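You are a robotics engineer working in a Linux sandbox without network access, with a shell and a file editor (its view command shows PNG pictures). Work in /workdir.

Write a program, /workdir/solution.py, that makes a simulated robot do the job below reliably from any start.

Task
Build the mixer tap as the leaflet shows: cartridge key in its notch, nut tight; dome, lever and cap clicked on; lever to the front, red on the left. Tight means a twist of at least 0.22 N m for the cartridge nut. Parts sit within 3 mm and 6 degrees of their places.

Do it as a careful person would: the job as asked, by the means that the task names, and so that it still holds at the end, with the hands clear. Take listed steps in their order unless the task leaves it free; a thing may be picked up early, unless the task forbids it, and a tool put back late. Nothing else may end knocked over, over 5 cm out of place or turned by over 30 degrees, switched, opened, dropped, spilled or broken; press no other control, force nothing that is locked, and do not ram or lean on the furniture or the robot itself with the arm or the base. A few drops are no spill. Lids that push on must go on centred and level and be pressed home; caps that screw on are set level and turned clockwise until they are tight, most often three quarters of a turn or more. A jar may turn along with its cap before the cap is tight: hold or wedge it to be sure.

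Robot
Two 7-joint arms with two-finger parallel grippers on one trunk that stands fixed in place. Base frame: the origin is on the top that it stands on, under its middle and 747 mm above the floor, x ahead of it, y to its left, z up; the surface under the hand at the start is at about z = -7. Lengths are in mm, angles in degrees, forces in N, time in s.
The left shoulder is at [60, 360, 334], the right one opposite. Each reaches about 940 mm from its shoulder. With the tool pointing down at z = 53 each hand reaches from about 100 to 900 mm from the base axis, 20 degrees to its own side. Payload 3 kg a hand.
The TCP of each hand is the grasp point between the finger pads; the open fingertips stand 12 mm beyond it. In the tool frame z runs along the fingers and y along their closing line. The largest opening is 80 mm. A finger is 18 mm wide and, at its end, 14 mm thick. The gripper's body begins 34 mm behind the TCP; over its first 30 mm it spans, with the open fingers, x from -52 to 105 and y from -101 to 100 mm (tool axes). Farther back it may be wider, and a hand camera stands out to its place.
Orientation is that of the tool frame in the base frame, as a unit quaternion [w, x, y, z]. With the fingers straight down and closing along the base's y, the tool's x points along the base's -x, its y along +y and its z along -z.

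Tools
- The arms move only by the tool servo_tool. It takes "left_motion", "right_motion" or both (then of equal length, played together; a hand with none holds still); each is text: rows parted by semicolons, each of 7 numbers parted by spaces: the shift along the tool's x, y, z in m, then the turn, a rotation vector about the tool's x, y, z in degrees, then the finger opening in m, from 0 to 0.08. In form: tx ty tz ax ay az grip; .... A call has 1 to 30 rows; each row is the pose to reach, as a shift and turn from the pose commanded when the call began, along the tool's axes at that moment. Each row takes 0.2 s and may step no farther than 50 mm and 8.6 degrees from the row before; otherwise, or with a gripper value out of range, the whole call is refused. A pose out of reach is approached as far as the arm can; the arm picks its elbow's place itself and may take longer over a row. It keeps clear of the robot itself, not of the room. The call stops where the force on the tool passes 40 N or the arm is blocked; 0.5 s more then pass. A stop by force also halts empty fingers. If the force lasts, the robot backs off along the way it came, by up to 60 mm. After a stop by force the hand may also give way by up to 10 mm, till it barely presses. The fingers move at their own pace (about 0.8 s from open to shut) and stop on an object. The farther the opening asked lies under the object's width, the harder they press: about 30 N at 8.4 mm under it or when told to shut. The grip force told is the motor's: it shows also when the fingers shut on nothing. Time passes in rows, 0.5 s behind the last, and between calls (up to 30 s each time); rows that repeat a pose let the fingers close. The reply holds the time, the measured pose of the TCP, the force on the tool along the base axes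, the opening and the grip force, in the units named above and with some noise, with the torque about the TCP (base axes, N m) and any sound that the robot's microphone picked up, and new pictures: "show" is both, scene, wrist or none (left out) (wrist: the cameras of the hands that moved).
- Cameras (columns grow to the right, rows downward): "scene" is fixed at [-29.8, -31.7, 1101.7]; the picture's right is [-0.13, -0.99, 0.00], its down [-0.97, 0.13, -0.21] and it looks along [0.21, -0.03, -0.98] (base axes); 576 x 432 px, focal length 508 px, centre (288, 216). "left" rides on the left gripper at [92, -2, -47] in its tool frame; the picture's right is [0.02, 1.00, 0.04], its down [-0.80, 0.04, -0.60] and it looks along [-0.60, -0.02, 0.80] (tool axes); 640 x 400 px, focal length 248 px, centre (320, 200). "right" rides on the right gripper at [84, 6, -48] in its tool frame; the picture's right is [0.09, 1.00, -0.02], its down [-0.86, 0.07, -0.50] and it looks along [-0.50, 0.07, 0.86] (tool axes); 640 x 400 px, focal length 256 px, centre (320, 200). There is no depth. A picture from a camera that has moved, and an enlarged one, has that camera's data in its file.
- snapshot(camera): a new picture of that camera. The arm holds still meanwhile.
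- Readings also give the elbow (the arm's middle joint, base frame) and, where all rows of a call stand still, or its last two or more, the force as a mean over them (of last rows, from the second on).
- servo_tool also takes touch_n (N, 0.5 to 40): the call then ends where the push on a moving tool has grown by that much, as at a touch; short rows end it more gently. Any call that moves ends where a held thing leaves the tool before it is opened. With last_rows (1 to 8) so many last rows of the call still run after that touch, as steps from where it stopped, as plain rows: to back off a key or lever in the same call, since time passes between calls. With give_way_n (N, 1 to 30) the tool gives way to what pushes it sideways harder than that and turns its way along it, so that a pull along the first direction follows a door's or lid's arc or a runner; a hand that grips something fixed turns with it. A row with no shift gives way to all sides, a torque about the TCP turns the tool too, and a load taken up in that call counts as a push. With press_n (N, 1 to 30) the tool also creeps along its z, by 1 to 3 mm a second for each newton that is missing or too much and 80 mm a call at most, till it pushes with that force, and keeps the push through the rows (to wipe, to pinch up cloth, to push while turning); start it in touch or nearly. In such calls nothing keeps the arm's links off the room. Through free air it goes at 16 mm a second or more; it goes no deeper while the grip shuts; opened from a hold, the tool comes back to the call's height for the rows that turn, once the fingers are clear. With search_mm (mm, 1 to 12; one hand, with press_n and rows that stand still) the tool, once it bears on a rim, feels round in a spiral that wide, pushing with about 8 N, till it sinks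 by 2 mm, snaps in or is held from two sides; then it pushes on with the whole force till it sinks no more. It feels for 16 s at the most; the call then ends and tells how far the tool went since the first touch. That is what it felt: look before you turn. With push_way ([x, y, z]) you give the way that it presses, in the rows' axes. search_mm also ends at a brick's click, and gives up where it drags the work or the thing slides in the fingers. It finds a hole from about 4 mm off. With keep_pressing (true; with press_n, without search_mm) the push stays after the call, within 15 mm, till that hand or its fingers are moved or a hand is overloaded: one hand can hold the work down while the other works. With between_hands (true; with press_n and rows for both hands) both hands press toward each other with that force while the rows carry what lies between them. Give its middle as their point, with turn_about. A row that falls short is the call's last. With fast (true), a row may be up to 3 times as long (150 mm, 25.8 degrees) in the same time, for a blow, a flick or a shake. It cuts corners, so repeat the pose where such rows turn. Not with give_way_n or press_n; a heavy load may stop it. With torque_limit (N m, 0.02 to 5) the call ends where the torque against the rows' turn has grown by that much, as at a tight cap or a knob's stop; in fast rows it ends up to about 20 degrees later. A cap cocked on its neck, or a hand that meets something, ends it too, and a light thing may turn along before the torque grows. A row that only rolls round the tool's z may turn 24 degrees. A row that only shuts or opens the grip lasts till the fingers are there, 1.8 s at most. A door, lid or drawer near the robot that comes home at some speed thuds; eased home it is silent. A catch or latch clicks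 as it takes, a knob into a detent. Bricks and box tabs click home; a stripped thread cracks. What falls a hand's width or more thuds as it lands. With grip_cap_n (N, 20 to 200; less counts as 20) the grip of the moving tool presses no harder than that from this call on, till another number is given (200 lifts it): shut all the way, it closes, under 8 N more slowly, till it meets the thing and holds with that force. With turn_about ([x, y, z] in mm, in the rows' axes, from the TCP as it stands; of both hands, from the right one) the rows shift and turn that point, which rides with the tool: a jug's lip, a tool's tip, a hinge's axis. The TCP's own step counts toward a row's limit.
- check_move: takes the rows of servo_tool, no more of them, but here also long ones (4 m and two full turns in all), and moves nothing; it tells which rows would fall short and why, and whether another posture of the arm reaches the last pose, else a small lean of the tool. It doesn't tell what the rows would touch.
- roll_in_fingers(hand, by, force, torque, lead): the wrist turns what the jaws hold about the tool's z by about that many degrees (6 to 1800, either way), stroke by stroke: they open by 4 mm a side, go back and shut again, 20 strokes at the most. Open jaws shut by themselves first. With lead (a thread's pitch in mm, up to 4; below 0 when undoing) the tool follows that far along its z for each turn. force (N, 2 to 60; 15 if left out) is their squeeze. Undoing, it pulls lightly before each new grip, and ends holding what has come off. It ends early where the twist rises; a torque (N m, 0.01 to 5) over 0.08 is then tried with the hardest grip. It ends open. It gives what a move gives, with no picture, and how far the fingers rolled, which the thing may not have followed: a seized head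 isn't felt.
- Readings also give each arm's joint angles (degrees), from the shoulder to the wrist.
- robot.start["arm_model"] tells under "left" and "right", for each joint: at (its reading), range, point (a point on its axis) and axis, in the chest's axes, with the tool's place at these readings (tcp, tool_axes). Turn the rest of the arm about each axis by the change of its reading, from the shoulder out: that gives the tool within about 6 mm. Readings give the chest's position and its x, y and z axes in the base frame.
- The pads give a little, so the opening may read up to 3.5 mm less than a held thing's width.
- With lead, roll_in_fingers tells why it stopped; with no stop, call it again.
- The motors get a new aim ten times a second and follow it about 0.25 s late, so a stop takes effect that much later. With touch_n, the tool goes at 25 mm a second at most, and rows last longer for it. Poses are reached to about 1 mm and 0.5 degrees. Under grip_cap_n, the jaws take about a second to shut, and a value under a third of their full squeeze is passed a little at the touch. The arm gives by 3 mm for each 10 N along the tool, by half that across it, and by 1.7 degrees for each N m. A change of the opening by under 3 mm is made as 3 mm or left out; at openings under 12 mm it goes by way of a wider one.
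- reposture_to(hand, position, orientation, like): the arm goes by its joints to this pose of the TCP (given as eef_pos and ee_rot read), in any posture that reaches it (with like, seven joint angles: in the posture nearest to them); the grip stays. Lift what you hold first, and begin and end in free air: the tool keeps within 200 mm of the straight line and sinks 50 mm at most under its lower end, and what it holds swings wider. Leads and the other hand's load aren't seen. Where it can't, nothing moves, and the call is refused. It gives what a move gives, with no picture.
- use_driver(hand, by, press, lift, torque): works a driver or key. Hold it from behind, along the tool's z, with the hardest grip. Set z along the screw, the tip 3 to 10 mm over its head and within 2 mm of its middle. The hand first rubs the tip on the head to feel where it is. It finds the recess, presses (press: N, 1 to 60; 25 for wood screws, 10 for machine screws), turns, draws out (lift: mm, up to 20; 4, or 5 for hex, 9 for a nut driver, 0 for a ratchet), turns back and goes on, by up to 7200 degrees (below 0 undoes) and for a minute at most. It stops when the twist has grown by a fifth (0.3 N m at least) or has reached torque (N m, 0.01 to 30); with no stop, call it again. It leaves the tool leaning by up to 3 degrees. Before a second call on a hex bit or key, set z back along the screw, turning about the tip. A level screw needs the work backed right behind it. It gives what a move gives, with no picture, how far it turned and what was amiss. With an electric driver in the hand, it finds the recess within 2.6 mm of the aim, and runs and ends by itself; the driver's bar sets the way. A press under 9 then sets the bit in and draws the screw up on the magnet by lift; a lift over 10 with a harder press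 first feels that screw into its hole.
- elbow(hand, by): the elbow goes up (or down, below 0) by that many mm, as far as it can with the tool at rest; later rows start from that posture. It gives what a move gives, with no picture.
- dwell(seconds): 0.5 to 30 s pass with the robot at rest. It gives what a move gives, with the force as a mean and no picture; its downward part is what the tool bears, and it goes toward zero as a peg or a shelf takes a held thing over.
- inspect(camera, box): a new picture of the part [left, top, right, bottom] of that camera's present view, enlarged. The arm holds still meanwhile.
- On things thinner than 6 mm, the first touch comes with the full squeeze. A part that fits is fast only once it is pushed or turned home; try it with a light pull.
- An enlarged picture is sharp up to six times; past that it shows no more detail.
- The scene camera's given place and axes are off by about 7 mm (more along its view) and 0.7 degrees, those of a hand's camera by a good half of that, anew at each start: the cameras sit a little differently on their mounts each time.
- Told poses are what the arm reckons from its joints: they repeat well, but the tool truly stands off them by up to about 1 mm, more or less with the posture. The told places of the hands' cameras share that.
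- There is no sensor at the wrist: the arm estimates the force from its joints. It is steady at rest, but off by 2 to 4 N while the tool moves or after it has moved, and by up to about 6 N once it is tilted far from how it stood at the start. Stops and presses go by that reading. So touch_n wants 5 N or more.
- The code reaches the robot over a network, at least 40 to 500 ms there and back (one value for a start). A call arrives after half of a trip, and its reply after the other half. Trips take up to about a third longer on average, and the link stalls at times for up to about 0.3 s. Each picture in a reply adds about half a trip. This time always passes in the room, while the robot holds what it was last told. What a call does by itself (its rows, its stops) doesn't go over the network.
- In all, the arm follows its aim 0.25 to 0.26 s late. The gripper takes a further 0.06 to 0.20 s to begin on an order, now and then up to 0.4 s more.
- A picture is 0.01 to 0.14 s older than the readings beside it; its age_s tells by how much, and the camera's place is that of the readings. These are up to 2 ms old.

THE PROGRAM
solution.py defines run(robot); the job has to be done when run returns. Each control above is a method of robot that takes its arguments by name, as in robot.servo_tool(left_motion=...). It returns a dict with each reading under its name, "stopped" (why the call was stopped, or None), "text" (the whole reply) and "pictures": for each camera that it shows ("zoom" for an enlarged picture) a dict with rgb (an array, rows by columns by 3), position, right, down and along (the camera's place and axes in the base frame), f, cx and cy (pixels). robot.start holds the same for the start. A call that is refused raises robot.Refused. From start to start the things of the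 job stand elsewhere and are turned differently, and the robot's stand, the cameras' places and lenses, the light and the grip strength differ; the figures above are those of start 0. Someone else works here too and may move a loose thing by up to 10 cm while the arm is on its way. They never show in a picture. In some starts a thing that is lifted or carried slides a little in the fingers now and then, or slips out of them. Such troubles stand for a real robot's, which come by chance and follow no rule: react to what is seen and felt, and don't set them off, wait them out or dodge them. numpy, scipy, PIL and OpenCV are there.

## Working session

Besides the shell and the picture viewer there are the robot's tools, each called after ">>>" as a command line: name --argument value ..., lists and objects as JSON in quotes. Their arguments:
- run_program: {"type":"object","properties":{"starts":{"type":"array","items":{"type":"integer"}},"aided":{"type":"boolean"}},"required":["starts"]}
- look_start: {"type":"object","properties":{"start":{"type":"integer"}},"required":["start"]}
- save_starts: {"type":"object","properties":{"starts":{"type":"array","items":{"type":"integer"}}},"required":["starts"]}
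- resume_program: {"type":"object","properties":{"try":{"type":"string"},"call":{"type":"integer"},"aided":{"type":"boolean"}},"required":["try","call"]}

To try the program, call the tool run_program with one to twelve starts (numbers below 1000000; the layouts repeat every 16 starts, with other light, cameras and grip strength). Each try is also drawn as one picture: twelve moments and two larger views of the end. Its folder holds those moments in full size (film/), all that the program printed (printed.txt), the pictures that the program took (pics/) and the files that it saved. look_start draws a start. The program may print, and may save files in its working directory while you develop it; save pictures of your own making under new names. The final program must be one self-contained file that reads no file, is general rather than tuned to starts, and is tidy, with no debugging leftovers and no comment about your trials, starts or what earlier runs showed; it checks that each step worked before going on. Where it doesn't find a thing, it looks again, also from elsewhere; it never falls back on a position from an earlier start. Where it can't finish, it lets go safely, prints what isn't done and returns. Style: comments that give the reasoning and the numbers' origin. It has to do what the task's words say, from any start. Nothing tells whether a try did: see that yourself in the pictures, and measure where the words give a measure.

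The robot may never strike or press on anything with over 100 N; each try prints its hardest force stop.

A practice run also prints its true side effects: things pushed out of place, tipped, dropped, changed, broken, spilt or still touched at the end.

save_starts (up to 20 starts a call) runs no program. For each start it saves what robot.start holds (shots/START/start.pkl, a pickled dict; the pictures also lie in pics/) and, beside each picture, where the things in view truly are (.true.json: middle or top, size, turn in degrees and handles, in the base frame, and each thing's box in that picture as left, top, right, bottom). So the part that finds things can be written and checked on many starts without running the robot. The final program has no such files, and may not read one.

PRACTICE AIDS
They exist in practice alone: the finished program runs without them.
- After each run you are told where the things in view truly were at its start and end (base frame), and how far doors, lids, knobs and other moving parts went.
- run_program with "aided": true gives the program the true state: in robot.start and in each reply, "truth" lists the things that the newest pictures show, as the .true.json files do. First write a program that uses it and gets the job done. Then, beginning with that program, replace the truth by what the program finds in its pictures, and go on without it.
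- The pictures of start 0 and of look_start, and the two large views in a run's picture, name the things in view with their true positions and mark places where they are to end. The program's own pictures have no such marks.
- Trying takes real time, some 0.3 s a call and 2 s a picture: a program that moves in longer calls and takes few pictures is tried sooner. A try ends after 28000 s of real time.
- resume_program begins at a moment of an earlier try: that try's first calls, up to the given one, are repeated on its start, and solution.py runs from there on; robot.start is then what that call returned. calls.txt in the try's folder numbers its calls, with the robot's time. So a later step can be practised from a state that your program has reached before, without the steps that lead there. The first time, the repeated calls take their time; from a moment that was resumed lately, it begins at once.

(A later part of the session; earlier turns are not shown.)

```bash
cd /workdir && cat src/3_vision.py
```

```text
# --------------------------------------------------------------------------------------------
# Pictures, and matching shapes to them
# --------------------------------------------------------------------------------------------

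SEEN = 0.5  # the share of a shape's edges that has to be found; chance gives 0.2 to 0.4


def ramp(value, low, high):
    return np.clip((value - low) / (high - low), 0.0, 1.0)


def sample(image, pixels):
    """An image's values between its pixels; zero outside of it."""
    flat = pixels.reshape(-1, 2).astype(np.float32)
    table = np.resize(flat, (-(-len(flat) // 512), 512, 2))  # remap wants short rows
    values = cv2.remap(image, table, None, cv2.INTER_LINEAR).reshape(table.size // 2, -1)
    return values[:len(flat)].reshape(*pixels.shape[:-1], values.shape[1])


def slopes_of(image):
    return [cv2.Sobel(image, -1, *order, scale=1 / 8) for order in ((1, 0), (0, 1))]


def chroma(rgb):
    """Red and blue against green, as logarithms: shade and exposure hardly change them."""
    return np.log((rgb[..., ::2] + 8.0) / (rgb[..., 1:2] + 8.0))


class View:
    """A picture from a hand's camera, with the poses of the camera and of the fingers."""

    def __init__(self, rgb, focal, centre, camera, tool, opening, palette):
        self.image = cv2.GaussianBlur(rgb.astype(np.float32), (0, 0), 0.9)
        self.size = np.array(rgb.shape[1::-1])
        self.focal, self.centre = focal, np.array(centre) - 0.5
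        self.camera, self.eye = camera, camera[:3, 3]
        self.tool, self.opening, self.palette = tool, opening, palette
        self.slopes = slopes_of(self.image)
        self.kept = {}

    def grain(self, blur):
        if blur not in self.kept:
            self.kept[blur] = grain(*self.slopes, blur)
        return self.kept[blur]

    def painted(self, name):
        """How well each pixel has that colour, from 0 to 1."""
        if name not in self.kept:
            self.kept[name] = (255 * self.palette.rate(name, self.image)).astype(np.uint8)
        return self.kept[name] / np.float32(255)

    def seen_from(self, camera):
        self.camera, self.eye = camera, camera[:3, 3]
        return self

    def project(self, points):
        local = (points - self.eye) @ self.camera[:3, :3]
        return self.centre + self.focal * local[..., :2] / np.maximum(local[..., 2:], 1.0)

    def pixel_size(self, point):
        return max((point - self.eye) @ self.camera[:3, 2], 1.0) / self.focal

    def on_level(self, points, z):
        """Where the lines of sight through these points meet a level plane."""
        rays = points - self.eye
        return self.eye + rays * (z - self.eye[2]) / rays[..., 2:]

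    def trace(self, points, tangents):
        """The pixels of points on edges, and the normals of the edges there."""
        pixels = self.project(points)
        along = unit(self.project(points + 0.01 * tangents) - pixels)
        return pixels, along[..., ::-1] * (1, -1)

    def covers(self, points):
        pixels = self.project(points)
        return np.all((pixels > 3) & (pixels < self.size - 4), axis=-1)

    def shows(self, points):
        """Which points lie in the picture and not behind a finger."""
        inside = self.covers(points)
        local, eye = apply(inverse(self.tool), points), apply(inverse(self.tool), self.eye)
        for x in (-9.5, -5.0, 0.0, 5.0, 9.5):
            part = (x - eye[0]) / (local[..., :1] - eye[0] + 1e-9)
            crossing = eye + part * (local - eye)
            y, z = abs(crossing[..., 1]) - self.opening / 2, crossing[..., 2]
            slant = np.clip(-0.65 * (z + 6), 0, 12)  # above the pad the finger bends outward
            finger = np.where(z > -6.3, (y > -1) & (y < 15), (y > 6.5) & (y < 17 + slant))
            inside &= ~(finger & (z < TIP + 1) & (part[..., 0] > 0) & (part[..., 0] < 1.01))
        return inside

    def clear(self):
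        """The pixels that look past the fingers."""
        pixels = np.mgrid[1.5:self.size[0]:4, 1.5:self.size[1]:4].T
        rays = np.dstack([(pixels - self.centre) / self.focal, np.ones(pixels.shape[:2])])
        return cv2.resize(self.shows(apply(self.camera, 500 * rays)).astype(np.float32), self.size)

    def colour(self, name, points):
        """How well the colours at these points fit a name, from 0 to 1."""
        return self.palette.rate(name, sample(self.image, self.project(points)))


class Palette:
    """Names for colours under one camera's cast."""

    def __init__(self, view):
        """Takes white from the fingers' light sides, and the top's green from the bulk of it."""
        sides = np.array([(9, side * (view.opening / 2 + 12), z)
                          for side in (1, -1) for z in range(-4, 8)])
        white = sample(view.image, view.project(apply(view.tool, sides)))
        self.white = np.median(chroma(white), axis=0)
        top = np.mgrid[150:450:10, -400:400:10, 0:1].reshape(3, -1).T
        top = sample(view.image, view.project(top[view.shows(top)]))
        self.green = np.median(chroma(top), axis=0) - self.white
        self.brightness = np.median(top[:, 1])

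    def rate(self, name, rgb):
        """How well colours fit a name, from 0 to 1."""
        tint = chroma(rgb) - self.white
        red, blue = np.moveaxis(tint, -1, 0)
        # The top's green deepens in shadows. No part is green, save where chrome mirrors it.
        depth = np.clip(tint @ self.green / (self.green @ self.green), 0.9, 2.0)
        off = np.linalg.norm(tint - depth[..., None] * self.green, axis=-1) / depth
        other = ramp(off / np.linalg.norm(self.green), 0.3, 0.6)
        light = rgb[..., 1] / self.brightness
        warm = ramp(red - blue, 0.12, 0.3) * ramp(red + blue, 0.3, 0.1)  # brass, copper, wood
        return {
            'green': lambda: 1 - other,
            'other': lambda: other,
            'warm': lambda: warm,
            'ground': lambda: np.maximum(1 - other, warm),
            'lit': lambda: np.maximum(1 - other, warm) * ramp(light, 0.5, 0.8),
            'grey': lambda: other * ramp(np.hypot(red, blue), 0.32, 0.2),
            'white': lambda: other * ramp(np.hypot(red, blue), 0.22, 0.12) * ramp(light, 0.55, 0.85),
            'red': lambda: ramp(red, 0.08, 0.3) * ramp(red + blue, 0.03, 0.2),
            'blue': lambda: ramp(blue, 0.03, 0.15) * ramp(red, 0.1, -0.05),
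            # Glare leaves little of a colour, but it still tells the redder from the bluer.
            'reddish': lambda: 0.5 + 0.5 * np.tanh((red - blue) / 0.1),
            'bluish': lambda: 0.5 - 0.5 * np.tanh((red - blue) / 0.1),
        }[name]()


def grain(slope_x, slope_y, blur, floor=2.5):
    """The direction of the edges at each pixel as (cos, sin) of twice its angle, so that light
    to dark and dark to light count alike. Slopes under the floor are taken for noise."""
    xx, yy, xy = (np.einsum('ijk,ijk->ij', a, b) for a, b in
                  ((slope_x, slope_x), (slope_y, slope_y), (slope_x, slope_y)))
    power = xx + yy
    # Dividing by the strongest slope nearby keeps strong edges as narrow as weak ones.
    norm = cv2.dilate(power, np.ones((5, 5), np.uint8)) + np.float32(3 * floor ** 2)
    field_ = np.dstack([(xx - yy) / norm, 2 * xy / norm])
    return cv2.GaussianBlur(field_, (0, 0), blur) * np.float32(np.hypot(1.0, blur / 0.8))


def doubled(normals):
    x, y = normals[..., 0], normals[..., 1]
    return np.stack([x * x - y * y, 2 * x * y], axis=-1)


def along_lines(lines, spacing):
    """Points and tangents along straight edges."""
    points, tangents = [np.zeros((0, 3))], [np.zeros((0, 3))]
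    for a, b in lines:
        count = int(np.clip(np.linalg.norm(np.subtract(b, a)) / spacing, 4, 24))
        points.append(between(a, b, count))
        tangents.append(np.tile(unit(np.subtract(b, a)), (count, 1)))
    return np.vstack(points), np.vstack(tangents)


class Model:
    """A shape at the kit's scale. `screens` are (model, pose) of things that may hide it."""

    def __init__(self, kind, scale, screens=(), round_only=False):
        self.kind, self.shape, self.scale = kind, SHAPES[kind], scale
        self.screens, self.round_only = screens, round_only
        self.height = scale * self.shape.height
        self.radius = scale * max(solid[1] for solid in self.shape.solids)
        self.reach = max([self.radius] + [scale * (ball[0] + r) for ball, r in self.shape.limb])

    def world(self, pose, points):
        return apply(pose, self.scale * np.asarray(points, float))

    def hides(self, pose, eye, points):
        local, eye = (apply(inverse(pose), p) / self.scale for p in (points, eye))
        steps = np.r_[0:12:1.0, 12:70:2.0]
        way = local[:, None] + unit(eye - local)[:, None] * steps[:, None]
        radius, z = np.hypot(way[..., 0], way[..., 1]), way[..., 2]
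        hidden = np.zeros(len(points), bool)
        for inner, outer, bottom, top in self.shape.solids:
            hidden |= np.any((radius > inner + 0.4 * (inner > 0)) & (radius < outer - 0.2)
                             & (z > bottom + 0.1) & (z < top - 0.5), axis=1)
        return hidden

    def visible(self, view, pose, points):
        seen = view.shows(points)
        for model, at in [(self, pose), *self.screens]:
            seen &= ~model.hides(at, view.eye, points)
        return seen

    def straight_edges(self, view, pose):
        """Points and tangents, in the shape's frame, of its lines and of its rods' outlines."""
        eye = apply(inverse(pose), view.eye) / self.scale
        lines = [] if self.round_only else list(self.shape.lines)
        for a, b, radius in self.shape.rods:
            if not (self.round_only and a[0]):
                aside = radius * unit(np.cross(np.subtract(b, a), eye - a))
                lines += [(a + aside, b + aside), (a - aside, b - aside)]
        return along_lines(lines, 1.5)

    def edges(self, view, pose):
        """Points and tangents of the edges that this view shows."""
        points, tangents = ([part] for part in self.straight_edges(view, pose))
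        for radius, z in self.shape.circles:
            points.append(around(radius, z, 60))
            tangents.append(around(1.0, 0.0, 60, 90, 450))
        points = self.world(pose, np.vstack(points))
        seen = self.visible(view, pose, points)
        return points[seen], np.vstack(tangents)[seen] @ pose[:3, :3].T

    def colour_fit(self, view, pose, patches):
        """How well the patches that show have their colours; None if none shows."""
        rates = []
        for name, points in patches:
            points = self.world(pose, points)
            seen = self.visible(view, pose, points)
            if seen.any():
                rates.append(view.colour(name, points[seen]).mean())
        return float(np.prod(0.2 + 0.8 * np.array(rates))) if rates else None


class Pads:
    """The two finger pads as a model, with the tool frame for its own."""

    @staticmethod
    def edges(view, pose):
        out = np.array([0, view.opening / 2, 0])
        points, tangents = along_lines(mirrored(*[(a + out, b + out) for a, b in PAD_EDGES]), 0.6)
        points = apply(pose, points)
        seen = view.covers(points)
        return points[seen], tangents[seen] @ pose[:3, :3].T


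def nearest_edges(view, pixels, normals, reach):
    """For each pixel, the offset along its normal to the likeliest edge, and if there is one."""
    offsets = np.linspace(-reach - 1, reach + 1, 2 * int(np.ceil(2 * reach)) + 5)
    way = pixels[:, None] + offsets[:, None] * normals[:, None]
    slope_x, slope_y = (sample(slope, way) for slope in view.slopes)
    nx, ny = normals[:, None, :1], normals[:, None, 1:]
    across = np.linalg.norm(slope_x * nx + slope_y * ny, axis=-1)
    along = np.linalg.norm(slope_x * ny - slope_y * nx, axis=-1)[:, 1:-1]
    before, here, after = across[:, :-2], across[:, 1:-1], across[:, 2:]
    peaks = (here > before) & (here >= after) & (here > 2.5) & (here > 2 * along)
    merit = peaks * np.sqrt(np.minimum(here, 16)) * np.exp(-(offsets[1:-1] / reach) ** 2)
    best = np.arange(len(pixels)), merit.argmax(axis=1)
    bend = np.minimum(before[best] - 2 * here[best] + after[best], -1e-6)
    finer = np.clip(0.5 * (before[best] - after[best]) / bend, -1, 1) * (offsets[1] - offsets[0])
    return offsets[1:-1][best[1]] + finer, peaks[best] * ramp(here[best], 2.0, 6.0)


def refine(views, model, pose, slack, reaches=(1.4, 0.9, 0.5, 0.35, 0.35), anchor=None,
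           axes=np.eye(3)):
    """Moves a model's edges onto the pictures' edges by robust least squares.

    `slack` is how far the pose may be off the anchor, along and about the given axes.
    Returns the pose and the share of the model's edges that were found in place.
    """
    anchor = pose if anchor is None else anchor
    hold = 1 / np.maximum(slack, 1e-3) ** 2
    share = 0.0
    for reach in reaches:
        off = np.r_[(pose - anchor)[:3, 3] @ axes, rotation_vector(pose @ inverse(anchor)) @ axes]
        matrix, vector = np.diag(hold), -hold * off
        found, count = 0.0, 0
        for view in views:
            points, tangents = model.edges(view, pose)
            if not len(points):
                continue
            size = view.pixel_size(pose[:3, 3])
            pixels, normals = view.trace(points, tangents)
            offsets, trust = nearest_edges(view, pixels, normals, max(reach / size, 1.5))
            motions = [axis + 0 * points for axis in axes.T]
            motions += [np.radians(np.cross(axis, points - pose[:3, 3])) for axis in axes.T]
            slopes = np.stack([np.sum((view.project(points + 0.01 * m) - pixels) * normals, 1)
                               for m in motions], axis=1) * 100
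            # Neighbouring points err alike, so each counts as if it were good to 0.4 mm only.
            weights = trust / (1 + (offsets / max(0.4 * reach / size, 0.7)) ** 2) * (size / 0.4) ** 2
            matrix += slopes.T @ (slopes * weights[:, None])
            vector += slopes.T @ (offsets * weights)
            found += np.sum(trust * (abs(offsets) < max(0.25 / size, 0.8)))
            count += len(points)
        step = axes @ np.linalg.solve(matrix, vector).reshape(2, 3).T
        pose = placed(turn(*step[:, 1]) @ pose, pose[:3, 3] + step[:, 0])
        share = found / max(count, 40)
    return pose, share


def agreement(view, points, tangents, shifts, tolerance):
    """For each shift of some edges, the share of them that runs along edges of the picture."""
    if not len(points):
        return np.zeros(len(shifts))
    blur = np.clip(tolerance / view.pixel_size(points[0]), 0.7, 11)
    seen = sample(view.grain(1.4 ** round(np.log(blur) / np.log(1.4))),
                  view.project(points + shifts[:, None]))
    agree = np.einsum('ijk,jk->ij', seen, doubled(view.trace(points, tangents)[1]))
    return np.minimum(agree, 1.0).sum(axis=1) / max(len(points), 20)


def match(views, model, guesses, span, slack, step=0.8, keep=4, axes=np.eye(3)):
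    """The best fit of a model near any of the guessed poses; `span` is how far to look along
    the axes. Returns what `refine` returns."""
    grids = [np.arange(-(s // step), s // step + 1) * step for s in span]
    shifts = np.stack(np.meshgrid(*grids), -1).reshape(-1, 3) @ axes.T
    scores = np.array([sum(agreement(view, *(part[::2] for part in model.edges(view, guess)),
                                     shifts, step / 2) for view in views) for guess in guesses])
    fits = []
    for _ in range(keep):
        i, j = np.unravel_index(scores.argmax(), scores.shape)
        start = placed(guesses[i], guesses[i][:3, 3] + shifts[j])
        fits.append(refine(views, model, start, slack, anchor=guesses[i], axes=axes))
        scores[i, np.linalg.norm(shifts - shifts[j], axis=1) < 2.5] = -np.inf
    return max(fits, key=lambda fit: fit[1])


def best_turn(views, model, guesses):
    """The guess at which a part's one-sided feature fits best, and how well, from 0 to 1."""
    def merit(pose):
        rates = []
        for view in views:
            colour = model.colour_fit(view, pose, model.shape.marks)
            points, tangents = model.straight_edges(view, pose)
            points = model.world(pose, points)
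            seen = model.visible(view, pose, points)
            edges = agreement(view, points[seen], tangents[seen] @ pose[:3, :3].T,
                              np.zeros((1, 3)), 0.02 * model.reach)[0]
            if colour is not None or seen.any():
                rates.append(edges if colour is None else (colour + edges) / 2)
        return np.mean(rates) if rates else 0.0
    return max(((pose, merit(pose)) for pose in guesses), key=lambda fit: fit[1])
```

```bash
cd /workdir && cat src/4_survey.py src/5_arm.py
```

```text
# --------------------------------------------------------------------------------------------
# Finding things on the top
# --------------------------------------------------------------------------------------------

class Grid:
    """Square cells over all of the top that the hands reach: rows along x, columns along y."""
    corner = np.array([-160.0, -800.0])
    extent = np.array([900.0, 1600.0])

    def __init__(self, cell):
        self.cell = cell
        self.shape = tuple((self.extent / cell).astype(int))
        self.xy = (self.corner + cell * np.indices(self.shape).transpose(1, 2, 0)).astype(np.float32)

    def index(self, points):
        cells = np.round((points[..., :2] - self.corner) / self.cell).astype(int)
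        return tuple(np.moveaxis(np.clip(cells, 0, np.array(self.shape) - 1), -1, 0))

    def near(self, pose, radius):
        return np.linalg.norm(self.xy - np.float32(pose[:2, 3]), axis=-1) < radius

    def plan(self, view, image, z):
        """An image of a view, redrawn on the level plane at z."""
        square = np.float32([(0, 0), (1, 0), (0, 1), (1, 1)]) * 40 + view.tool[:2, 3]
        mapping = cv2.getPerspectiveTransform(
            view.project(np.c_[square, np.full(4, z)]).astype(np.float32),
            ((square - self.corner) / self.cell)[:, ::-1].astype(np.float32))
        return cv2.warpPerspective(image, mapping, self.shape[::-1])

    def stamp(self, points, values=1.0):
        """A filter that averages over these offsets."""
        half = int(abs(points[:, :2]).max() / self.cell) + 2
        kernel = np.zeros((2 * half + 1,) * 2, np.float32)
        np.add.at(kernel, tuple(np.round(points[:, :2] / self.cell + half).astype(int).T), values)
        return kernel / len(points)

    def disc(self, radius):
        return cv2.getStructuringElement(cv2.MORPH_ELLIPSE, (2 * round(radius / self.cell) + 1,) * 2)

    def bar(self, depth, width, yaw):
        half = int(np.hypot(depth, width) / 2 / self.cell)
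        cells = np.mgrid[-half:half + 1, -half:half + 1, 0:1][..., 0].transpose(1, 2, 0)
        local = apply(turn(z=-yaw), cells * self.cell)
        return np.all(abs(local) < (depth / 2, width / 2, 1), axis=-1).astype(np.uint8)


FINE, COARSE = Grid(1.25), Grid(2.5)


def likely_spots(view, model, z, allowed, count):
    """Where the view shows the circles and colours of a part's top face, if that lay at z."""
    directions = grain(*slopes_of(FINE.plan(view, view.image, z)), 1.4 if model.kind == 'spout' else 0.8)
    radii = [radius for radius, height in model.shape.circles[:2] if abs(height) < 2]
    rim = np.vstack([around(model.scale * radius, 0, 240) for radius in radii])
    wanted = doubled(unit(rim[:, 1::-1]))  # the plan's columns run along y
    edges = sum(cv2.filter2D(directions[..., k], -1, FINE.stamp(rim, wanted[:, k])) for k in (0, 1))
    score = edges * FINE.plan(view, view.clear, z) * np.kron(allowed, np.ones((2, 2), bool))
    for name, patch in model.shape.colours:
        patch = model.scale * patch
        plan = FINE.plan(view, view.painted(name), z + patch[0, 2])
        score *= 0.2 + 0.8 * cv2.filter2D(plan, -1, FINE.stamp(patch))
    spots = []
    for _ in range(count):
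        row, column = np.unravel_index(score.argmax(), score.shape)
        if score[row, column] > 0.03:
            spots.append(np.r_[FINE.xy[row, column], z])
        cv2.circle(score, (int(column), int(row)), int(model.radius / FINE.cell), 0, -1)
    return spots


def merit_of(views, model, pose):
    """How surely the views show that part there, from 0 to 1."""
    merits = []
    for view in views:
        points, tangents = model.edges(view, pose)
        colour = model.colour_fit(view, pose, model.shape.colours + model.shape.marks)
        if len(points) > 60 and colour is not None:
            merits.append(agreement(view, points, tangents, np.zeros((1, 3)), 0.3)[0] * colour)
    # Glare or a neighbour may spoil one view, so the best one counts for half.
    return float(max(merits) + np.mean(merits)) / 2 if merits else 0.0


# How high over the top a part's foot usually lies, and at most: the rings wait on stands.
PERCHES = {'body': (0, 0), 'ring': (17, 20), 'stop': (17, 20), 'spout': (10, 35)}


def posed(position, yaw, tip=0.0):
    return placed(turn(z=yaw) @ turn(y=tip), position)


def sightings(views, model, table, allowed):
    """The likeliest places of an upright part in the allowed cells, as (merit, thing)."""
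    usual, highest = PERCHES.get(model.kind, (0, 15))
    levels = table + model.height + np.arange(-8, highest + 9, 2.0)
    tips = (13, 0, 7, 18) if model.kind == 'spout' else (0,)  # it rests on its hub and its nose
    slack = (5, 5, 5, 3, 3, 8) if model.kind == 'spout' else (5, 5, 5, 0, 0, 8)
    yaws = range(0, 360, 5 if model.shape.limb else 15) if model.shape.marks else [0]
    for view in views:
        spots = likely_spots(view, model, table + usual + model.height, allowed, 8)
        roughs = [best_turn([view], model, [posed(spot, yaw, tips[0]) for yaw in yaws])[0]
                  for spot in spots]
        for rough in sorted(roughs, key=lambda pose: merit_of([view], model, pose))[-3:]:
            yaw = heading(rough[:3, 0])
            guesses = [posed(view.on_level(rough[:3, 3], z), yaw, tip)
                       for tip in tips for z in levels]
            pose, _ = match(views, model, guesses, (1.5, 1.5, 0), slack, step=1.5, keep=1)
            if model.shape.marks:
                guesses = [posed(pose[:3, 3], yaw + more, tip)
                           for more in range(-16, 17, 2) for tip in tips]
                pose, _ = best_turn(views, model, guesses)
                pose, _ = refine(views, model, pose, slack, (2.5, 1.5, 1))
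            yield merit_of(views, model, pose), Thing(model, pose)


def shown_as(views, name, z):
    """The coarse cells at level z that some view shows in that colour."""
    return np.any([COARSE.plan(view, view.painted(name) * view.clear, z) > 0.5 for view in views], axis=0)


def opened(mask, figure):
    """The parts of a mask that a figure fits into."""
    return cv2.morphologyEx(mask.astype(np.uint8), cv2.MORPH_OPEN, figure) > 0


def distance_from(mask):
    return COARSE.cell * cv2.distanceTransform((~mask).astype(np.uint8), cv2.DIST_L2, 5)


def robot_heights():
    """The robot's own post and arm bases over the coarse cells, measured in its pictures."""
    x, y = COARSE.xy[..., 0], abs(COARSE.xy[..., 1])
    return np.max([12 * ((abs(x - 50) < 112) & (abs(y - 360) < 96)),
                   45 * (np.hypot(x, y) < 58),
                   100 * ((x < 80) & (y < 28)),
                   400 * ((x < 25) & (y < 25)),
                   400 * (np.hypot(np.maximum(x - 60, 0), y - 360) < 72)], axis=0)


def wall_heights(views, table):
    """The leaflet, and all beyond the top's far edge: wide areas where no view shows green.
    They are taken to rise from their near edge as the leaflet does, by 60 degrees."""
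    wood = opened(shown_as(views, 'warm', table + 12), COARSE.disc(30))
    covered = ~shown_as(views, 'green', table) & ~wood & (COARSE.xy[..., 0] > 360)
    wide = np.any([opened(covered, COARSE.bar(70, 220, yaw)) for yaw in range(-32, 33, 8)], axis=0)
    return np.minimum(np.cumsum(wide, axis=0) * COARSE.cell * np.tan(np.radians(60)), 270)


def ground_heights(views, table, walls, known):
    """The z of all but the tap and its parts, which cover the `known` cells. The parts' board is
    12 mm thick. Whatever else covers the top is taken to be as high as a carton."""
    wood = opened(shown_as(views, 'warm', table + 12), COARSE.disc(3))
    wood = ~opened(~wood, COARSE.disc(10))
    board = wood & (distance_from(opened(wood, COARSE.disc(45))) < 25)
    robot = robot_heights()
    apart_from_all = distance_from(known | board | (walls > 0) | (robot > 0)) > 45
    others = opened(~shown_as(views, 'green', table) & apart_from_all & (COARSE.xy[..., 0] > 200),
                    COARSE.disc(10))
    layers = (robot, 0), (walls, table), (12 * board, table), (80 * others, table)
    return np.max([np.where(layer > 0, layer + foot, FREE) for layer, foot in layers], axis=0)


@dataclass(eq=False)
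class Thing:
    model: Model
    pose: np.ndarray

    @property
    def kind(self):
        return self.model.kind

    def top(self, span=0.0):
        """The z of the top of its round core, outside of a circle that wide."""
        tops = [top for _, outer, _, top in self.model.shape.solids if outer > span / 2]
        return self.pose[2, 3] + self.model.scale * max(tops)

    def ball(self, margin, core=False):
        """The middle and the radius of a ball round it, or round its round core alone."""
        model = self.model
        more = 0 if core else (model.reach - model.radius) / 2
        return apply(self.pose, (more, 0, -model.height / 3)), max(model.radius, model.height * 0.75) + more + margin

    def underside(self):
        """Points on its lower side, in its own frame."""
        model = self.model
        balls = [around(radius, -radius, 6) + middle for middle, radius in model.shape.limb]
        return np.vstack([around(model.radius, -model.height)] + [model.scale * ball for ball in balls])

    def heights(self, core=True):
        """The z of its upper side over the coarse cells."""
        model, result = self.model, np.full(COARSE.shape, FREE, np.float32)
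        if self.kind == 'base':  # 93 x 143 mm, with a low screwed tab at either end
            x, y = np.moveaxis(abs((COARSE.xy - self.pose[:2, 3]) @ self.pose[:2, :2]), -1, 0)
            result[(x < 13) & (y < 94)] = self.pose[2, 3] - 24
            result[(x < 46.5 * model.scale) & (y < 71.5 * model.scale)] = self.pose[2, 3] + 1
            return result
        discs = [(np.add(middle, (0, 0, radius)), radius) for middle, radius in model.shape.limb]
        discs += [((0, 0, top), outer) for _, outer, _, top in model.shape.solids if core]
        for top, radius in discs:
            middle = shift(*model.world(self.pose, top))
            inside = COARSE.near(middle, radius * model.scale)
            result[inside] = np.maximum(result[inside], middle[2, 3])
        return result


FREE = -1000.0  # the height of a cell with nothing on it


def box_points(x, y, z, spacing):
    """Points on the faces of a box that spans these ranges."""
    axes = [np.linspace(*span, int(abs(span[1] - span[0]) / spacing) + 2) for span in (x, y, z)]
    points = np.stack(np.meshgrid(*axes), -1).reshape(-1, 3)
    return points[np.any((points == points.min(0)) | (points == points.max(0)), axis=1)]


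def finger_points(opening):
    """Both fingers in the tool frame: 18 x 14 mm at their ends, and bent outward above."""
    half = opening / 2
    one = np.vstack([box_points((-9, 9), (half, half + 14), (-6, TIP), 4),
                     box_points((-10, 10), (half + 10, half + 23), (-22, -20), 6),
                     box_points((-11, 11), (half + 12, half + 32), (-34, -32), 6)])
    return np.vstack([one, one * (1, -1, 1)])


# The gripper's beam, the box on one side of it and the camera on the other, then the wrist.
HAND_POINTS = np.vstack([box_points((-22, 22), (-101, 101), (-100, -34), 9),
                         box_points((-52, -22), (-40, 40), (-84, -42), 10),
                         box_points((22, 108), (-22, 22), (-100, -34), 9),
                         *(around(radius, z, 24) for radius, z in
                           ((46, -105), (60, -150), (65, -210), (65, -270)))])


class Terrain:
    """The heights of everything that a hand has to keep clear of."""

    def __init__(self, layers):
        self.heights, self.grown = np.max(layers, axis=0).astype(np.float32), {}

    def overlap(self, points, margin):
        """How deep points lie in what stands within a margin round them."""
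        if margin not in self.grown:
            self.grown[margin] = cv2.dilate(self.heights, COARSE.disc(margin))
        return float(np.max(self.grown[margin][COARSE.index(points)] - points[:, 2]))

    def room(self, pose, fingers):
        """The room round a hand in steps from 0, where it would collide, to 5. A step is 2.5 mm
        at the fingers and twice that at the rest of the hand, whose shape is known less well."""
        fingers, hand = apply(pose, fingers), apply(pose, HAND_POINTS)
        for step in range(5):
            if self.overlap(fingers, 2.5 * step) > -1 or self.overlap(hand, 5 * step) > -3 * step:
                return step
        return 5


# --------------------------------------------------------------------------------------------
# The arms
# --------------------------------------------------------------------------------------------

DOWN = turn(y=180)  # fingers down, with the camera on the robot's side of them
WIDE = 80.0         # the largest opening
NARROW = 14.0       # an opening at which the fingers hide little from a distant view
STICTION = np.diag([0.6] * 3 + [0.2] * 3) ** 2  # the variance of a hand's pose about its aim
OUT_OF_REACH = 'out of reach'


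def hand_yaw(pose):
    """How far the closing line of the fingers is turned from that of DOWN."""
    return heading(pose[:3, 1]) - 90.0


def blend(a, b, part):
    return placed(a @ turn(*part * rotation_vector(inverse(a) @ b)),
                  a[:3, 3] + part * (b[:3, 3] - a[:3, 3]))


def apart(a, b):
    """How different two poses are; a degree counts as a millimetre."""
    step = inverse(a) @ b
    return float(np.linalg.norm([*step[:3, 3], *rotation_vector(step)]))


def told_camera(picture):
    camera = shift(*picture['position'])
    camera[:3, :3] = Rotation.from_matrix(
        np.c_[picture['right'], picture['down'], picture['along']]).as_matrix()
    return camera


def rows_text(start, poses, opening):
    rows, last = [], np.zeros(3)
    for pose in poses:
        step = inverse(start) @ pose
        vector = rotation_vector(step)
        # Past half a turn the vector has to grow on, or the wrist would go round the other way.
        last = min(vector, vector - 360 * unit(vector), key=lambda v: np.linalg.norm(v - last))
        rows.append(' '.join(f'{value:.5f}' for value in (*step[:3, 3] / 1000, *last, opening / 1000)))
    return ';'.join(rows)


class Arm:
    """One arm with its gripper and its camera."""

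    def __init__(self, robot, side):
        self.robot, self.side = robot, side
        self.sign = 1 if side == 'left' else -1
        self.shoulder = np.add(robot.start['chest position'],
                               robot.start['arm_model'][side]['point'][1])
        self.opening = WIDE
        self.palette = None
        self.heard = []
        self.load = []  # points on the underside of what it carries, in the tool frame
        self.read(robot.start)
        self.aim, self.doubt = self.pose, 0.1 * STICTION
        picture = robot.start['pictures'][side]
        self.focal, self.frame = picture['f'], np.array(picture['rgb'].shape[1::-1])
        self.mount = self.told_mount = inverse(self.pose) @ told_camera(picture)

    def read(self, reply):
        self.reply = reply
        w, *xyz = reply[self.side + '_ee_rot']
        self.pose = shift(*reply[self.side + '_eef_pos'])
        self.pose[:3, :3] = Rotation.from_quat([*xyz, w]).as_matrix()
        self.width = reply[self.side + '_gripper_width']
        self.force = np.array(reply[self.side + '_wrist_force'])
        self.joints = np.array(reply[self.side + '_joint angles'])
        self.heard += re.findall(r'\w+', str(reply.get('heard', '')))

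    def servo(self, poses, **options):
        """Plays poses as rows. Returns why they were not all played, or None."""
        options[self.side + '_motion'] = rows_text(self.aim, poses, self.opening)
        self.read(self.robot.servo_tool(**options))
        stopped = self.reply['stopped']
        if 'out of reach' in self.reply['text']:
            self.forget_aim()
            return stopped or (OUT_OF_REACH if apart(self.pose, poses[-1]) > 3 else None)
        if not stopped:
            self.track_aim(poses[-1])
        elif "row's line" in stopped:  # a touch, after which the hand may give way a little
            passed = [blend(a, b, part) for a, b in zip([self.aim, *poses], poses)
                      for part in np.linspace(0, 1, 21)]
            self.aim = min(passed, key=lambda pose: apart(pose, self.pose))
            self.doubt += STICTION
        if apart(self.aim, self.pose) > 15 or (stopped and "row's line" not in stopped):
            self.forget_aim()
        return stopped

    # Rows count from the pose commanded, which the readings don't tell. It is tracked row by
    # row, and a Kalman filter wears down what doubt a stop has left about it.

    def forget_aim(self):
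        self.aim, self.doubt = self.pose, 4 * STICTION

    def track_aim(self, aim):
        carry = np.eye(6)
        carry[:3, 3:] = np.radians(np.cross(np.eye(3), (aim - self.aim)[:3, 3])).T
        self.aim, self.doubt = aim, carry @ self.doubt @ carry.T

    def correct_aim(self):
        """In free air the hand comes as near to its aim as its joints' friction allows."""
        off = np.r_[(self.pose - self.aim)[:3, 3], rotation_vector(self.pose @ inverse(self.aim))]
        self.doubt += np.diag(np.maximum(off ** 2 - 5 * STICTION.diagonal(), 0))
        gain = self.doubt @ np.linalg.inv(self.doubt + STICTION)
        step = gain @ off
        self.aim = placed(turn(*step[3:]) @ self.aim, self.aim[:3, 3] + step[:3])
        self.doubt -= gain @ self.doubt

    def go(self, *targets, pace=40.0, back_out=True, **options):
        """Moves through the targets in straight lines, by `pace` mm a row. Returns why it
        stopped early, or None."""
        poses = []
        for a, b in zip((self.aim, *targets), targets):
            step = inverse(a) @ b
            count = int(max(np.linalg.norm(step[:3, 3]) / pace,
                            np.linalg.norm(rotation_vector(step)) / 8.3)) + 1
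            poses += [blend(a, b, (k + 1) / count) for k in range(count)]
        most = 30 if pace < 10 else 20  # rows to a call; 20 long ones make under half a turn
        for rows in np.array_split(poses, -(-len(poses) // most)):
            start = self.aim
            stopped = self.servo(list(rows), **options)
            if stopped == OUT_OF_REACH and back_out:  # the way in is the one sure way out
                self.go(*rows[-2::-1], start, pace=pace, back_out=False)
            if stopped:
                return stopped
        return None

    def move(self, *targets, **options):
        """Like `go`, for moves that should meet nothing."""
        far = apart(self.aim, targets[-1]) > 3
        stopped = self.go(*targets, **options)
        if stopped:
            raise Trouble(f'the {self.side} hand was stopped: {stopped}')
        if far:
            self.correct_aim()

    def push(self, target, force, pace=1.5):
        """Goes down to a target or till it pushes with that force, and eases off again."""
        self.go(target, pace=pace, touch_n=force)
        sunk = self.pose[2, 3] - self.aim[2, 3]
        if sunk > 1.5:
            self.go(raised(self.aim, sunk))

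    def set_opening(self, opening):
        self.opening = float(np.clip(opening, 0, WIDE))
        self.servo([self.aim] * 3)

    def roll(self, by, **options):
        """Turns what lies between the fingers, with the hardest squeeze: under a lighter one
        the pads slide round unnoticed. Returns whether the twist stopped it."""
        self.read(self.robot.roll_in_fingers(hand=self.side, by=by, force=30, **options))
        self.opening = min(self.width, WIDE)
        self.forget_aim()
        return 'twist' in (self.reply['stopped'] or '')

    def take_posture(self, like):
        self.read(self.robot.reposture_to(
            hand=self.side, position=self.reply[self.side + '_eef_pos'],
            orientation=self.reply[self.side + '_ee_rot'], like=like))
        self.forget_aim()

    def bearing(self, point):
        return heading(point - self.shoulder)

    def twist(self, pose):
        """The angle of the last joint at a pose, counted from the middle of its range."""
        return wrap(self.sign * (hand_yaw(pose) - self.bearing(apply(pose, (0, 0, -207)))) + 45)

    def strain(self, pose):
        """From 0 for an easy pose to 1 at the end of the wrist's turn or of the elbow's range.
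        The wrist's centre lies 207 mm behind the TCP and 88 mm toward the shoulder."""
        out = apply(pose, (0, 0, -207)) - self.shoulder
        stretch = np.hypot(np.linalg.norm(out[:2]) - 88, out[2])
        return max(ramp(abs(self.twist(pose)), 120, 160), ramp(stretch, 270, 205), ramp(stretch, 660, 725))

    def arc(self, a, b, turning=(0.0, 1.0), spacing=1.0):
        """Poses that swing round the shoulder from a to b. The wrist turns the way it can,
        during the given part of the swing."""
        ends = np.array([(np.linalg.norm((pose[:3, 3] - self.shoulder)[:2]),
                          self.bearing(pose[:3, 3]), pose[2, 3]) for pose in (a, b)])
        swing = ends[1, 1] - ends[0, 1]
        rough = self.sign * (self.twist(b) - self.twist(a))
        twist = rough + wrap(hand_yaw(b) - hand_yaw(a) - swing - rough)
        count = max((abs(swing) + abs(twist) / np.ptp(turning)) / 8, gap(a, b) / 24)
        poses = []
        for part in np.linspace(0, 1, int(count / spacing) + 2):
            radius, bearing, z = ends[0] + part * (ends[1] - ends[0])
            position = apply(turn(z=bearing), (radius, 0, 0)) + (*self.shoulder[:2], z)
            turned = ramp(part, *turning)
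            poses.append(placed(turn(z=part * swing + turned * twist)
                                @ blend(a, turn(z=-swing - twist) @ b, turned), position))
        return poses

    def reaches(self, poses):
        """Whether the arm says that it can follow these poses from where it is."""
        rows = {self.side + '_motion': rows_text(self.aim, poses, self.opening)}
        try:
            return 'fall short' not in self.robot.check_move(**rows)['text']
        except self.robot.Refused:
            return False

    def view_of(self, picture, rgb=None, factor=1):
        self.pose = told_camera(picture) @ inverse(self.told_mount)
        return View(picture['rgb'] if rgb is None else rgb, factor * picture['f'],
                    (factor * picture['cx'], factor * picture['cy']),
                    self.pose @ self.mount, self.pose, self.width, self.palette)

    def enlarge(self, corner, size):
        box = [int(round(value)) for value in (*corner, *(corner + size))]
        return self.robot.inspect(camera=self.side, box=box)['pictures']['zoom']

    def look(self, point, radius):
        """An enlarged view of a ball round a point."""
        local = apply(inverse(self.pose @ self.mount), point)
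        distance = np.linalg.norm(local)
        part = np.clip(2 * radius * self.focal * distance / local[2] ** 2 / self.frame[1], 0.2, 1)
        size = self.frame * round(part * 40) / 40  # whole pixels, in the frame's own proportions
        middle = self.frame / 2 + self.focal * local[:2] / local[2]
        return self.view_of(self.enlarge(np.clip(middle - size / 2, 0, self.frame - size).round(), size))

    def overview(self):
        """The whole view at twice the resolution, from four enlarged quarters. Each has an
        exposure of its own, which is matched to that of the plain picture."""
        plain = self.robot.snapshot(camera=self.side)['pictures'][self.side]
        rgb = cv2.resize(plain['rgb'], None, fx=2, fy=2).astype(np.float32)
        width, height = self.frame
        for u, v in itertools.product((0, width), (0, height)):
            quarter = rgb[v:v + height, u:u + width]
            sharp = self.enlarge(np.array([u, v]) / 2, self.frame / 2)['rgb']
            quarter[:] = sharp * np.median(quarter / np.maximum(sharp, 1), axis=(0, 1))
        return self.view_of(plain, rgb, 2)

    def calibrate(self):
        """The camera's told place is several mm off. The pads show where it truly is against
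        the grasp point, which is all that matters for gripping and fitting."""
        views, self.mount = [], self.told_mount
        for opening, sides in ((WIDE, [-1, 1]), (NARROW, [0])):
            self.set_opening(opening)
            for side in sides:
                view = self.look(apply(self.pose, (0, 45 * side, 2)), 21)
                views.append(view.seen_from(self.mount))
        pads, share = match(views, Pads, [np.eye(4)], (12, 10, 15), (20, 20, 20, 2, 2, 2), step=1.2)
        if share < 0.7:
            raise Trouble(f'the {self.side} camera does not show the finger pads')
        self.mount = inverse(pads) @ self.mount
```

```bash
cd /workdir && cat src/6_bench.py
```

```text
# --------------------------------------------------------------------------------------------
# The bench: what stands where, and how the hands get about on it
# --------------------------------------------------------------------------------------------

# How much a sighting counts. Plain metal circles are easily seen on other parts, too.
TRUST = dict(cartridge=2.0, stop=2.0, cap=2.0, ring=2.0, lever=1.7, spout=1.15, nut=1.0, dome=1.0)
LOOKOUTS = [(290, 170, 500), (330, 330, 480), (230, 150, 470)]  # the left camera's; used in turn
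TWISTS = (-100, 0, 100)  # the wrist's turns from which the body is measured
REST_POSTURE = [-29, -35, -34, 136, -19, 75, 18]  # from this the elbow arrives on top at the tap
ROOM_COST = [np.inf, 70, 30, 12, 4, 0]  # by Terrain.room, in units of one degree of tilt
HEADROOM = 85.0  # over the top; no loose thing but the leaflet stands as high


def effort(arm, pose, fingers, terrain, lift):
    """How hard it is to get down to a pose from `lift` over it; infinite if it can't be done."""
    strain = max(arm.strain(raised(pose, z)) for z in (0, lift / 2, lift))
    return np.inf if strain >= 1 else 40 * strain ** 2 + ROOM_COST[terrain.room(pose, fingers)]


@dataclass
class Way:
    """One of the ways to do something: the poses that an arm has to get to, one after another."""
    cost: float
    arm: Arm
    poses: list

    def resembles(self, other):
        return (self.arm is other.arm and len(self.poses) == len(other.poses)
                and all(apart(a, b) < 5 for a, b in zip(self.poses, other.poses)))


class Bench:
    def __init__(self, robot):
        self.arms = [Arm(robot, 'left'), Arm(robot, 'right')]
        self.table, self.scale = -5.0, 0.98  # first guesses, until the body has been measured
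        self.ground = np.maximum(robot_heights(), 300 * (COARSE.xy[..., 0] > 400))
        self.body = self.base = None
        self.loose, self.fitted = [], []
        self.mistaken = []  # sightings that a close look did not bear out
        self.refused = []   # ways that an arm can't go
        self.rims = {}      # the middle of the body's rim as each arm reckons it, by TWISTS
        self.lookouts = itertools.cycle(LOOKOUTS)

    def model(self, kind, **options):
        return Model(kind, self.scale, **options)

    def things(self):
        return [thing for thing in (self.base, self.body, *self.loose, *self.fitted) if thing]

    def terrain(self, coreless=(), without=(), also=()):
        things = [thing for thing in (*self.things(), *also) if thing not in without]
        return Terrain([self.ground] + [thing.heights(thing not in coreless) for thing in things])

    def top(self):
        """The z of the top of the tap as it stands."""
        return max(thing.top() for thing in (self.body, *self.fitted))

    def trued(self, arm, pose):
        """A pose at the tap, corrected for this arm's own small errors."""
        rim = [np.interp(arm.twist(pose), TWISTS, values) for values in self.rims[arm].T]
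        return shift(*rim - self.body.pose[:3, 3]) @ pose

    # ---- Getting about

    def routes(self, arm, target):
        """Ways to a spot over a target that keep hand and load well off everything, best first."""
        terrain = self.terrain()
        points = np.vstack([HAND_POINTS, finger_points(max(arm.width, arm.opening)), *arm.load])
        routes = []
        for turning in ((0, 1), (0.5, 1), (0, 0.5), (0.3, 0.7)):
            poses, needs = arm.arc(arm.aim, target, turning), []
            for pose in poses:
                at = apply(pose, points)
                needs.append(pose[2, 3] + max(terrain.overlap(at, 15) + 15,
                                              self.table + HEADROOM - at[:, 2].min(), 0))
            needs = maximum_filter1d(needs, 3)
            heights = np.minimum(np.maximum.accumulate(needs),
                                 np.maximum.accumulate(needs[::-1])[::-1])
            poses = [raised(pose, z - pose[2, 3]) for pose, z in zip(poses, heights)]
            strain = max(map(arm.strain, poses))
            routes.append((heights.mean() + 0.3 * len(poses) + 40 * strain ** 2, poses))
        return [poses for _, poses in sorted(routes, key=lambda route: route[0])]

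    def open_route(self, arm, poses):
        """A route to the first of some poses from which the arm gets on to the rest, or None."""
        onward = [pose for a, b in zip(poses, poses[1:]) for pose in arm.arc(a, b, spacing=5)[1:]]
        for route in self.routes(arm, poses[0])[:2 if onward else 4]:
            if arm.reaches([*route[:-1:len(route) // 12 + 1], route[-1], poses[0], *onward]):
                return route
        return None

    def easiest(self, ways, what):
        """The cheapest way that its arm says it can go."""
        for way in sorted((way for way in ways if way.cost < np.inf), key=lambda way: way.cost):
            if any(way.resembles(other) for other in self.refused):
                continue
            arm = way.arm
            for other in self.arms:
                if other is not arm:
                    self.park(other)
            if self.open_route(arm, way.poses):
                return way
            # It may only be the arm's present posture that is in the way.
            if not arm.load and self.park(arm) and self.open_route(arm, way.poses):
                return way
            self.refused.append(way)
        raise Trouble(f'no hand gets at the {what}')

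    def travel(self, arm, target):
        first, *rest = self.open_route(arm, [target]) or self.routes(arm, target)[0]
        # The arm cuts corners, so it waits a row at both ends of the level part. Under the
        # headroom it feels its way, as something may have been put there meanwhile.
        safe = raised(target, max(self.table + HEADROOM + TIP - target[2, 3], 0))
        arm.move(first, first, *rest, rest[-1], safe, pace=30)
        if apart(safe, target) > 0.5:
            arm.move(target, pace=5, touch_n=10)

    def park(self, arm):
        """Takes an arm out of the way. Returns whether it had to move."""
        rest = shift(200, 735 * arm.sign, 400) @ turn(z=70 * arm.sign) @ DOWN
        if gap(arm.pose, rest) < 20:
            return False
        self.travel(arm, rest)
        if abs(arm.joints - REST_POSTURE).max() > 30:  # the elbow creeps round over time
            arm.take_posture(REST_POSTURE)
        return True

    # ---- Looking about

    def go_aloft(self):
        """Brings both cameras high over the top, looking straight down."""
        x, y, z = next(self.lookouts)
        for arm in self.arms:
            if arm.pose[2, 3] < 370:
                self.travel(arm, shift(460, 300 * arm.sign, 400) @ DOWN)
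        for arm in self.arms:
            arm.opening = NARROW
            tool = DOWN @ turn(y=35) @ shift(*-arm.mount[:3, 3])
            self.travel(arm, shift(x, y * arm.sign, z) @ tool)

    def overviews(self):
        views = [arm.overview() for arm in self.arms]
        for arm, view in zip(self.arms, views):
            arm.palette = view.palette = Palette(view)
        return views

    def survey(self, views, wanted):
        """Looks for the wanted kinds of parts, and maps all else that stands about."""
        walls = wall_heights(views, self.table)
        allowed = (walls == 0) & (robot_heights() < 20)
        if not self.rims:
            self.find_tap(views, allowed)
        allowed &= distance_from(self.body.heights() > FREE) > 12
        found, wanted, self.loose = [], list(wanted), []
        for kind in dict.fromkeys(wanted):
            # A spot is given up only once two close looks have failed on it.
            doubts = sum(COARSE.near(t.pose, 12) for t in self.mistaken if t.kind == kind)
            found += [(TRUST[kind] * merit, thing) for merit, thing in
                      sightings(views, self.model(kind), self.table, allowed & (doubts < 2))]
        for merit, thing in sorted(found, key=lambda sighting: -sighting[0]):
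            taken = any(gap(thing.pose, other.pose) < 0.8 * (thing.model.radius + other.model.radius)
                        for other in self.loose)
            if merit > 0.25 and thing.kind in wanted and not taken:
                wanted.remove(thing.kind)
                self.loose.append(thing)
        known = np.any([thing.heights() > FREE for thing in self.things()], axis=0)
        self.ground = ground_heights(views, self.table, walls, known)

    def find_tap(self, views, allowed):
        model, base = self.model('body'), self.model('base')
        merit, body = max(sightings(views, model, self.table, allowed),
                          key=lambda sighting: sighting[0], default=(0, None))
        if merit < 0.15:
            raise Trouble("the tap's body is not in sight")
        foot = raised(body.pose, base.height - model.height)[:3, 3]
        guess, _ = best_turn(views, base, [posed(foot, yaw) for yaw in range(-90, 90, 2)])
        guess, _ = refine(views, base, guess, (2, 2, 2, 0, 0, 5), (4, 3, 2))
        self.base, self.body = Thing(base, guess), body
        self.table = body.pose[2, 3] - model.height

    def rim_ways(self, arm, twist):
        """Ways to look at the body's rim. An arm that stands near it has to lean its hand."""
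        middle = self.body.pose[:3, 3]
        terrain, fingers = self.terrain(), finger_points(WIDE)
        for tilt, height in itertools.product((0, -10, 10, -20, 20), range(45, 200, 15)):
            pose = (shift(*middle) @ turn(z=arm.bearing(middle)) @ shift(z=height) @ turn(y=tilt)
                    @ turn(z=arm.sign * (twist - 45)) @ DOWN)
            yield Way(2 * effort(arm, pose, fingers, terrain, 0) + abs(tilt) + height / 3, arm, [pose])

    def measure_tap(self, arm):
        """The body's rim and notch as this arm reckons them, from three sides."""
        views, arm.opening = [], WIDE
        for twist in TWISTS:
            self.travel(arm, *self.easiest(self.rim_ways(arm, twist), 'tap').poses)
            views.append(arm.look(raised(self.body.pose, -8)[:3, 3], 32))
        if not self.rims:
            self.scale = self.measure_scale(views)
        model = self.model('body', round_only=True)
        pose, share = match(views, model, [self.body.pose], (4, 4, 6), (5, 5, 5, 0, 0, 0))
        if share < 0.4:
            raise Trouble("the tap's rim does not show clearly")
        self.rims[arm] = np.array([refine([view], model, pose, (2, 2, 0, 0, 0, 0))[0][:3, 3]
                                   for view in views])
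        model, base = self.model('body'), self.model('base')
        pose, _ = best_turn(views, model, [posed(pose[:3, 3], yaw) for yaw in range(0, 360, 2)])
        self.body = Thing(model, refine(views, model, pose, (1, 1, 1, 0, 0, 10))[0])
        self.table = pose[2, 3] - model.height
        self.base = Thing(base, placed(self.base.pose, (*pose[:2, 3], self.table + base.height)))

    def measure_scale(self, views):
        def fit(scale, guess, span):
            model = Model('body', scale, round_only=True)
            return match(views, model, [guess], span, (5, 5, 5, 0, 0, 0), keep=1)

        rough = {scale: fit(scale, self.body.pose, (4, 4, 6)) for scale in np.arange(0.9, 1.07, 0.015)}
        scale = max(rough, key=lambda scale: rough[scale][1])
        scales = scale + np.linspace(-0.024, 0.024, 17)
        shares = np.array([fit(other, rough[scale][0], (0, 0, 0))[1] for other in scales])
        return float(np.average(scales, weights=ramp(shares, shares.max() - 0.1, shares.max())))

    def locate(self, views, thing):
        """Measures a loose part closely. Returns the share of its edges that were found."""
        model, core = thing.model, self.model(thing.kind, round_only=True)
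        upright = posed(thing.pose[:3, 3], heading(thing.pose[:3, 0]), 10 * (thing.kind == 'spout'))
        fits = []
        for middle, tilts in ((thing.pose, (-4, 0, 4)), (upright, range(-16, 17, 4))):
            guesses = [middle @ turn(y=y) @ turn(x) for x in tilts for y in tilts]
            fits.append(match(views, core, guesses, (5, 5, 7), (5, 5, 5, 5, 5, 0), step=1.2, keep=8))
            if fits[-1][1] > 0.7:
                break
        pose, share = max(fits, key=lambda fit: fit[1])
        if model.shape.marks:
            pose, _ = best_turn(views, model, [pose @ turn(z=yaw) for yaw in range(0, 360, 2)])
            pose, _ = refine(views, model, pose, (2, 2, 2, 2, 2, 20))
        if share > SEEN:
            thing.pose = pose
        return share
```

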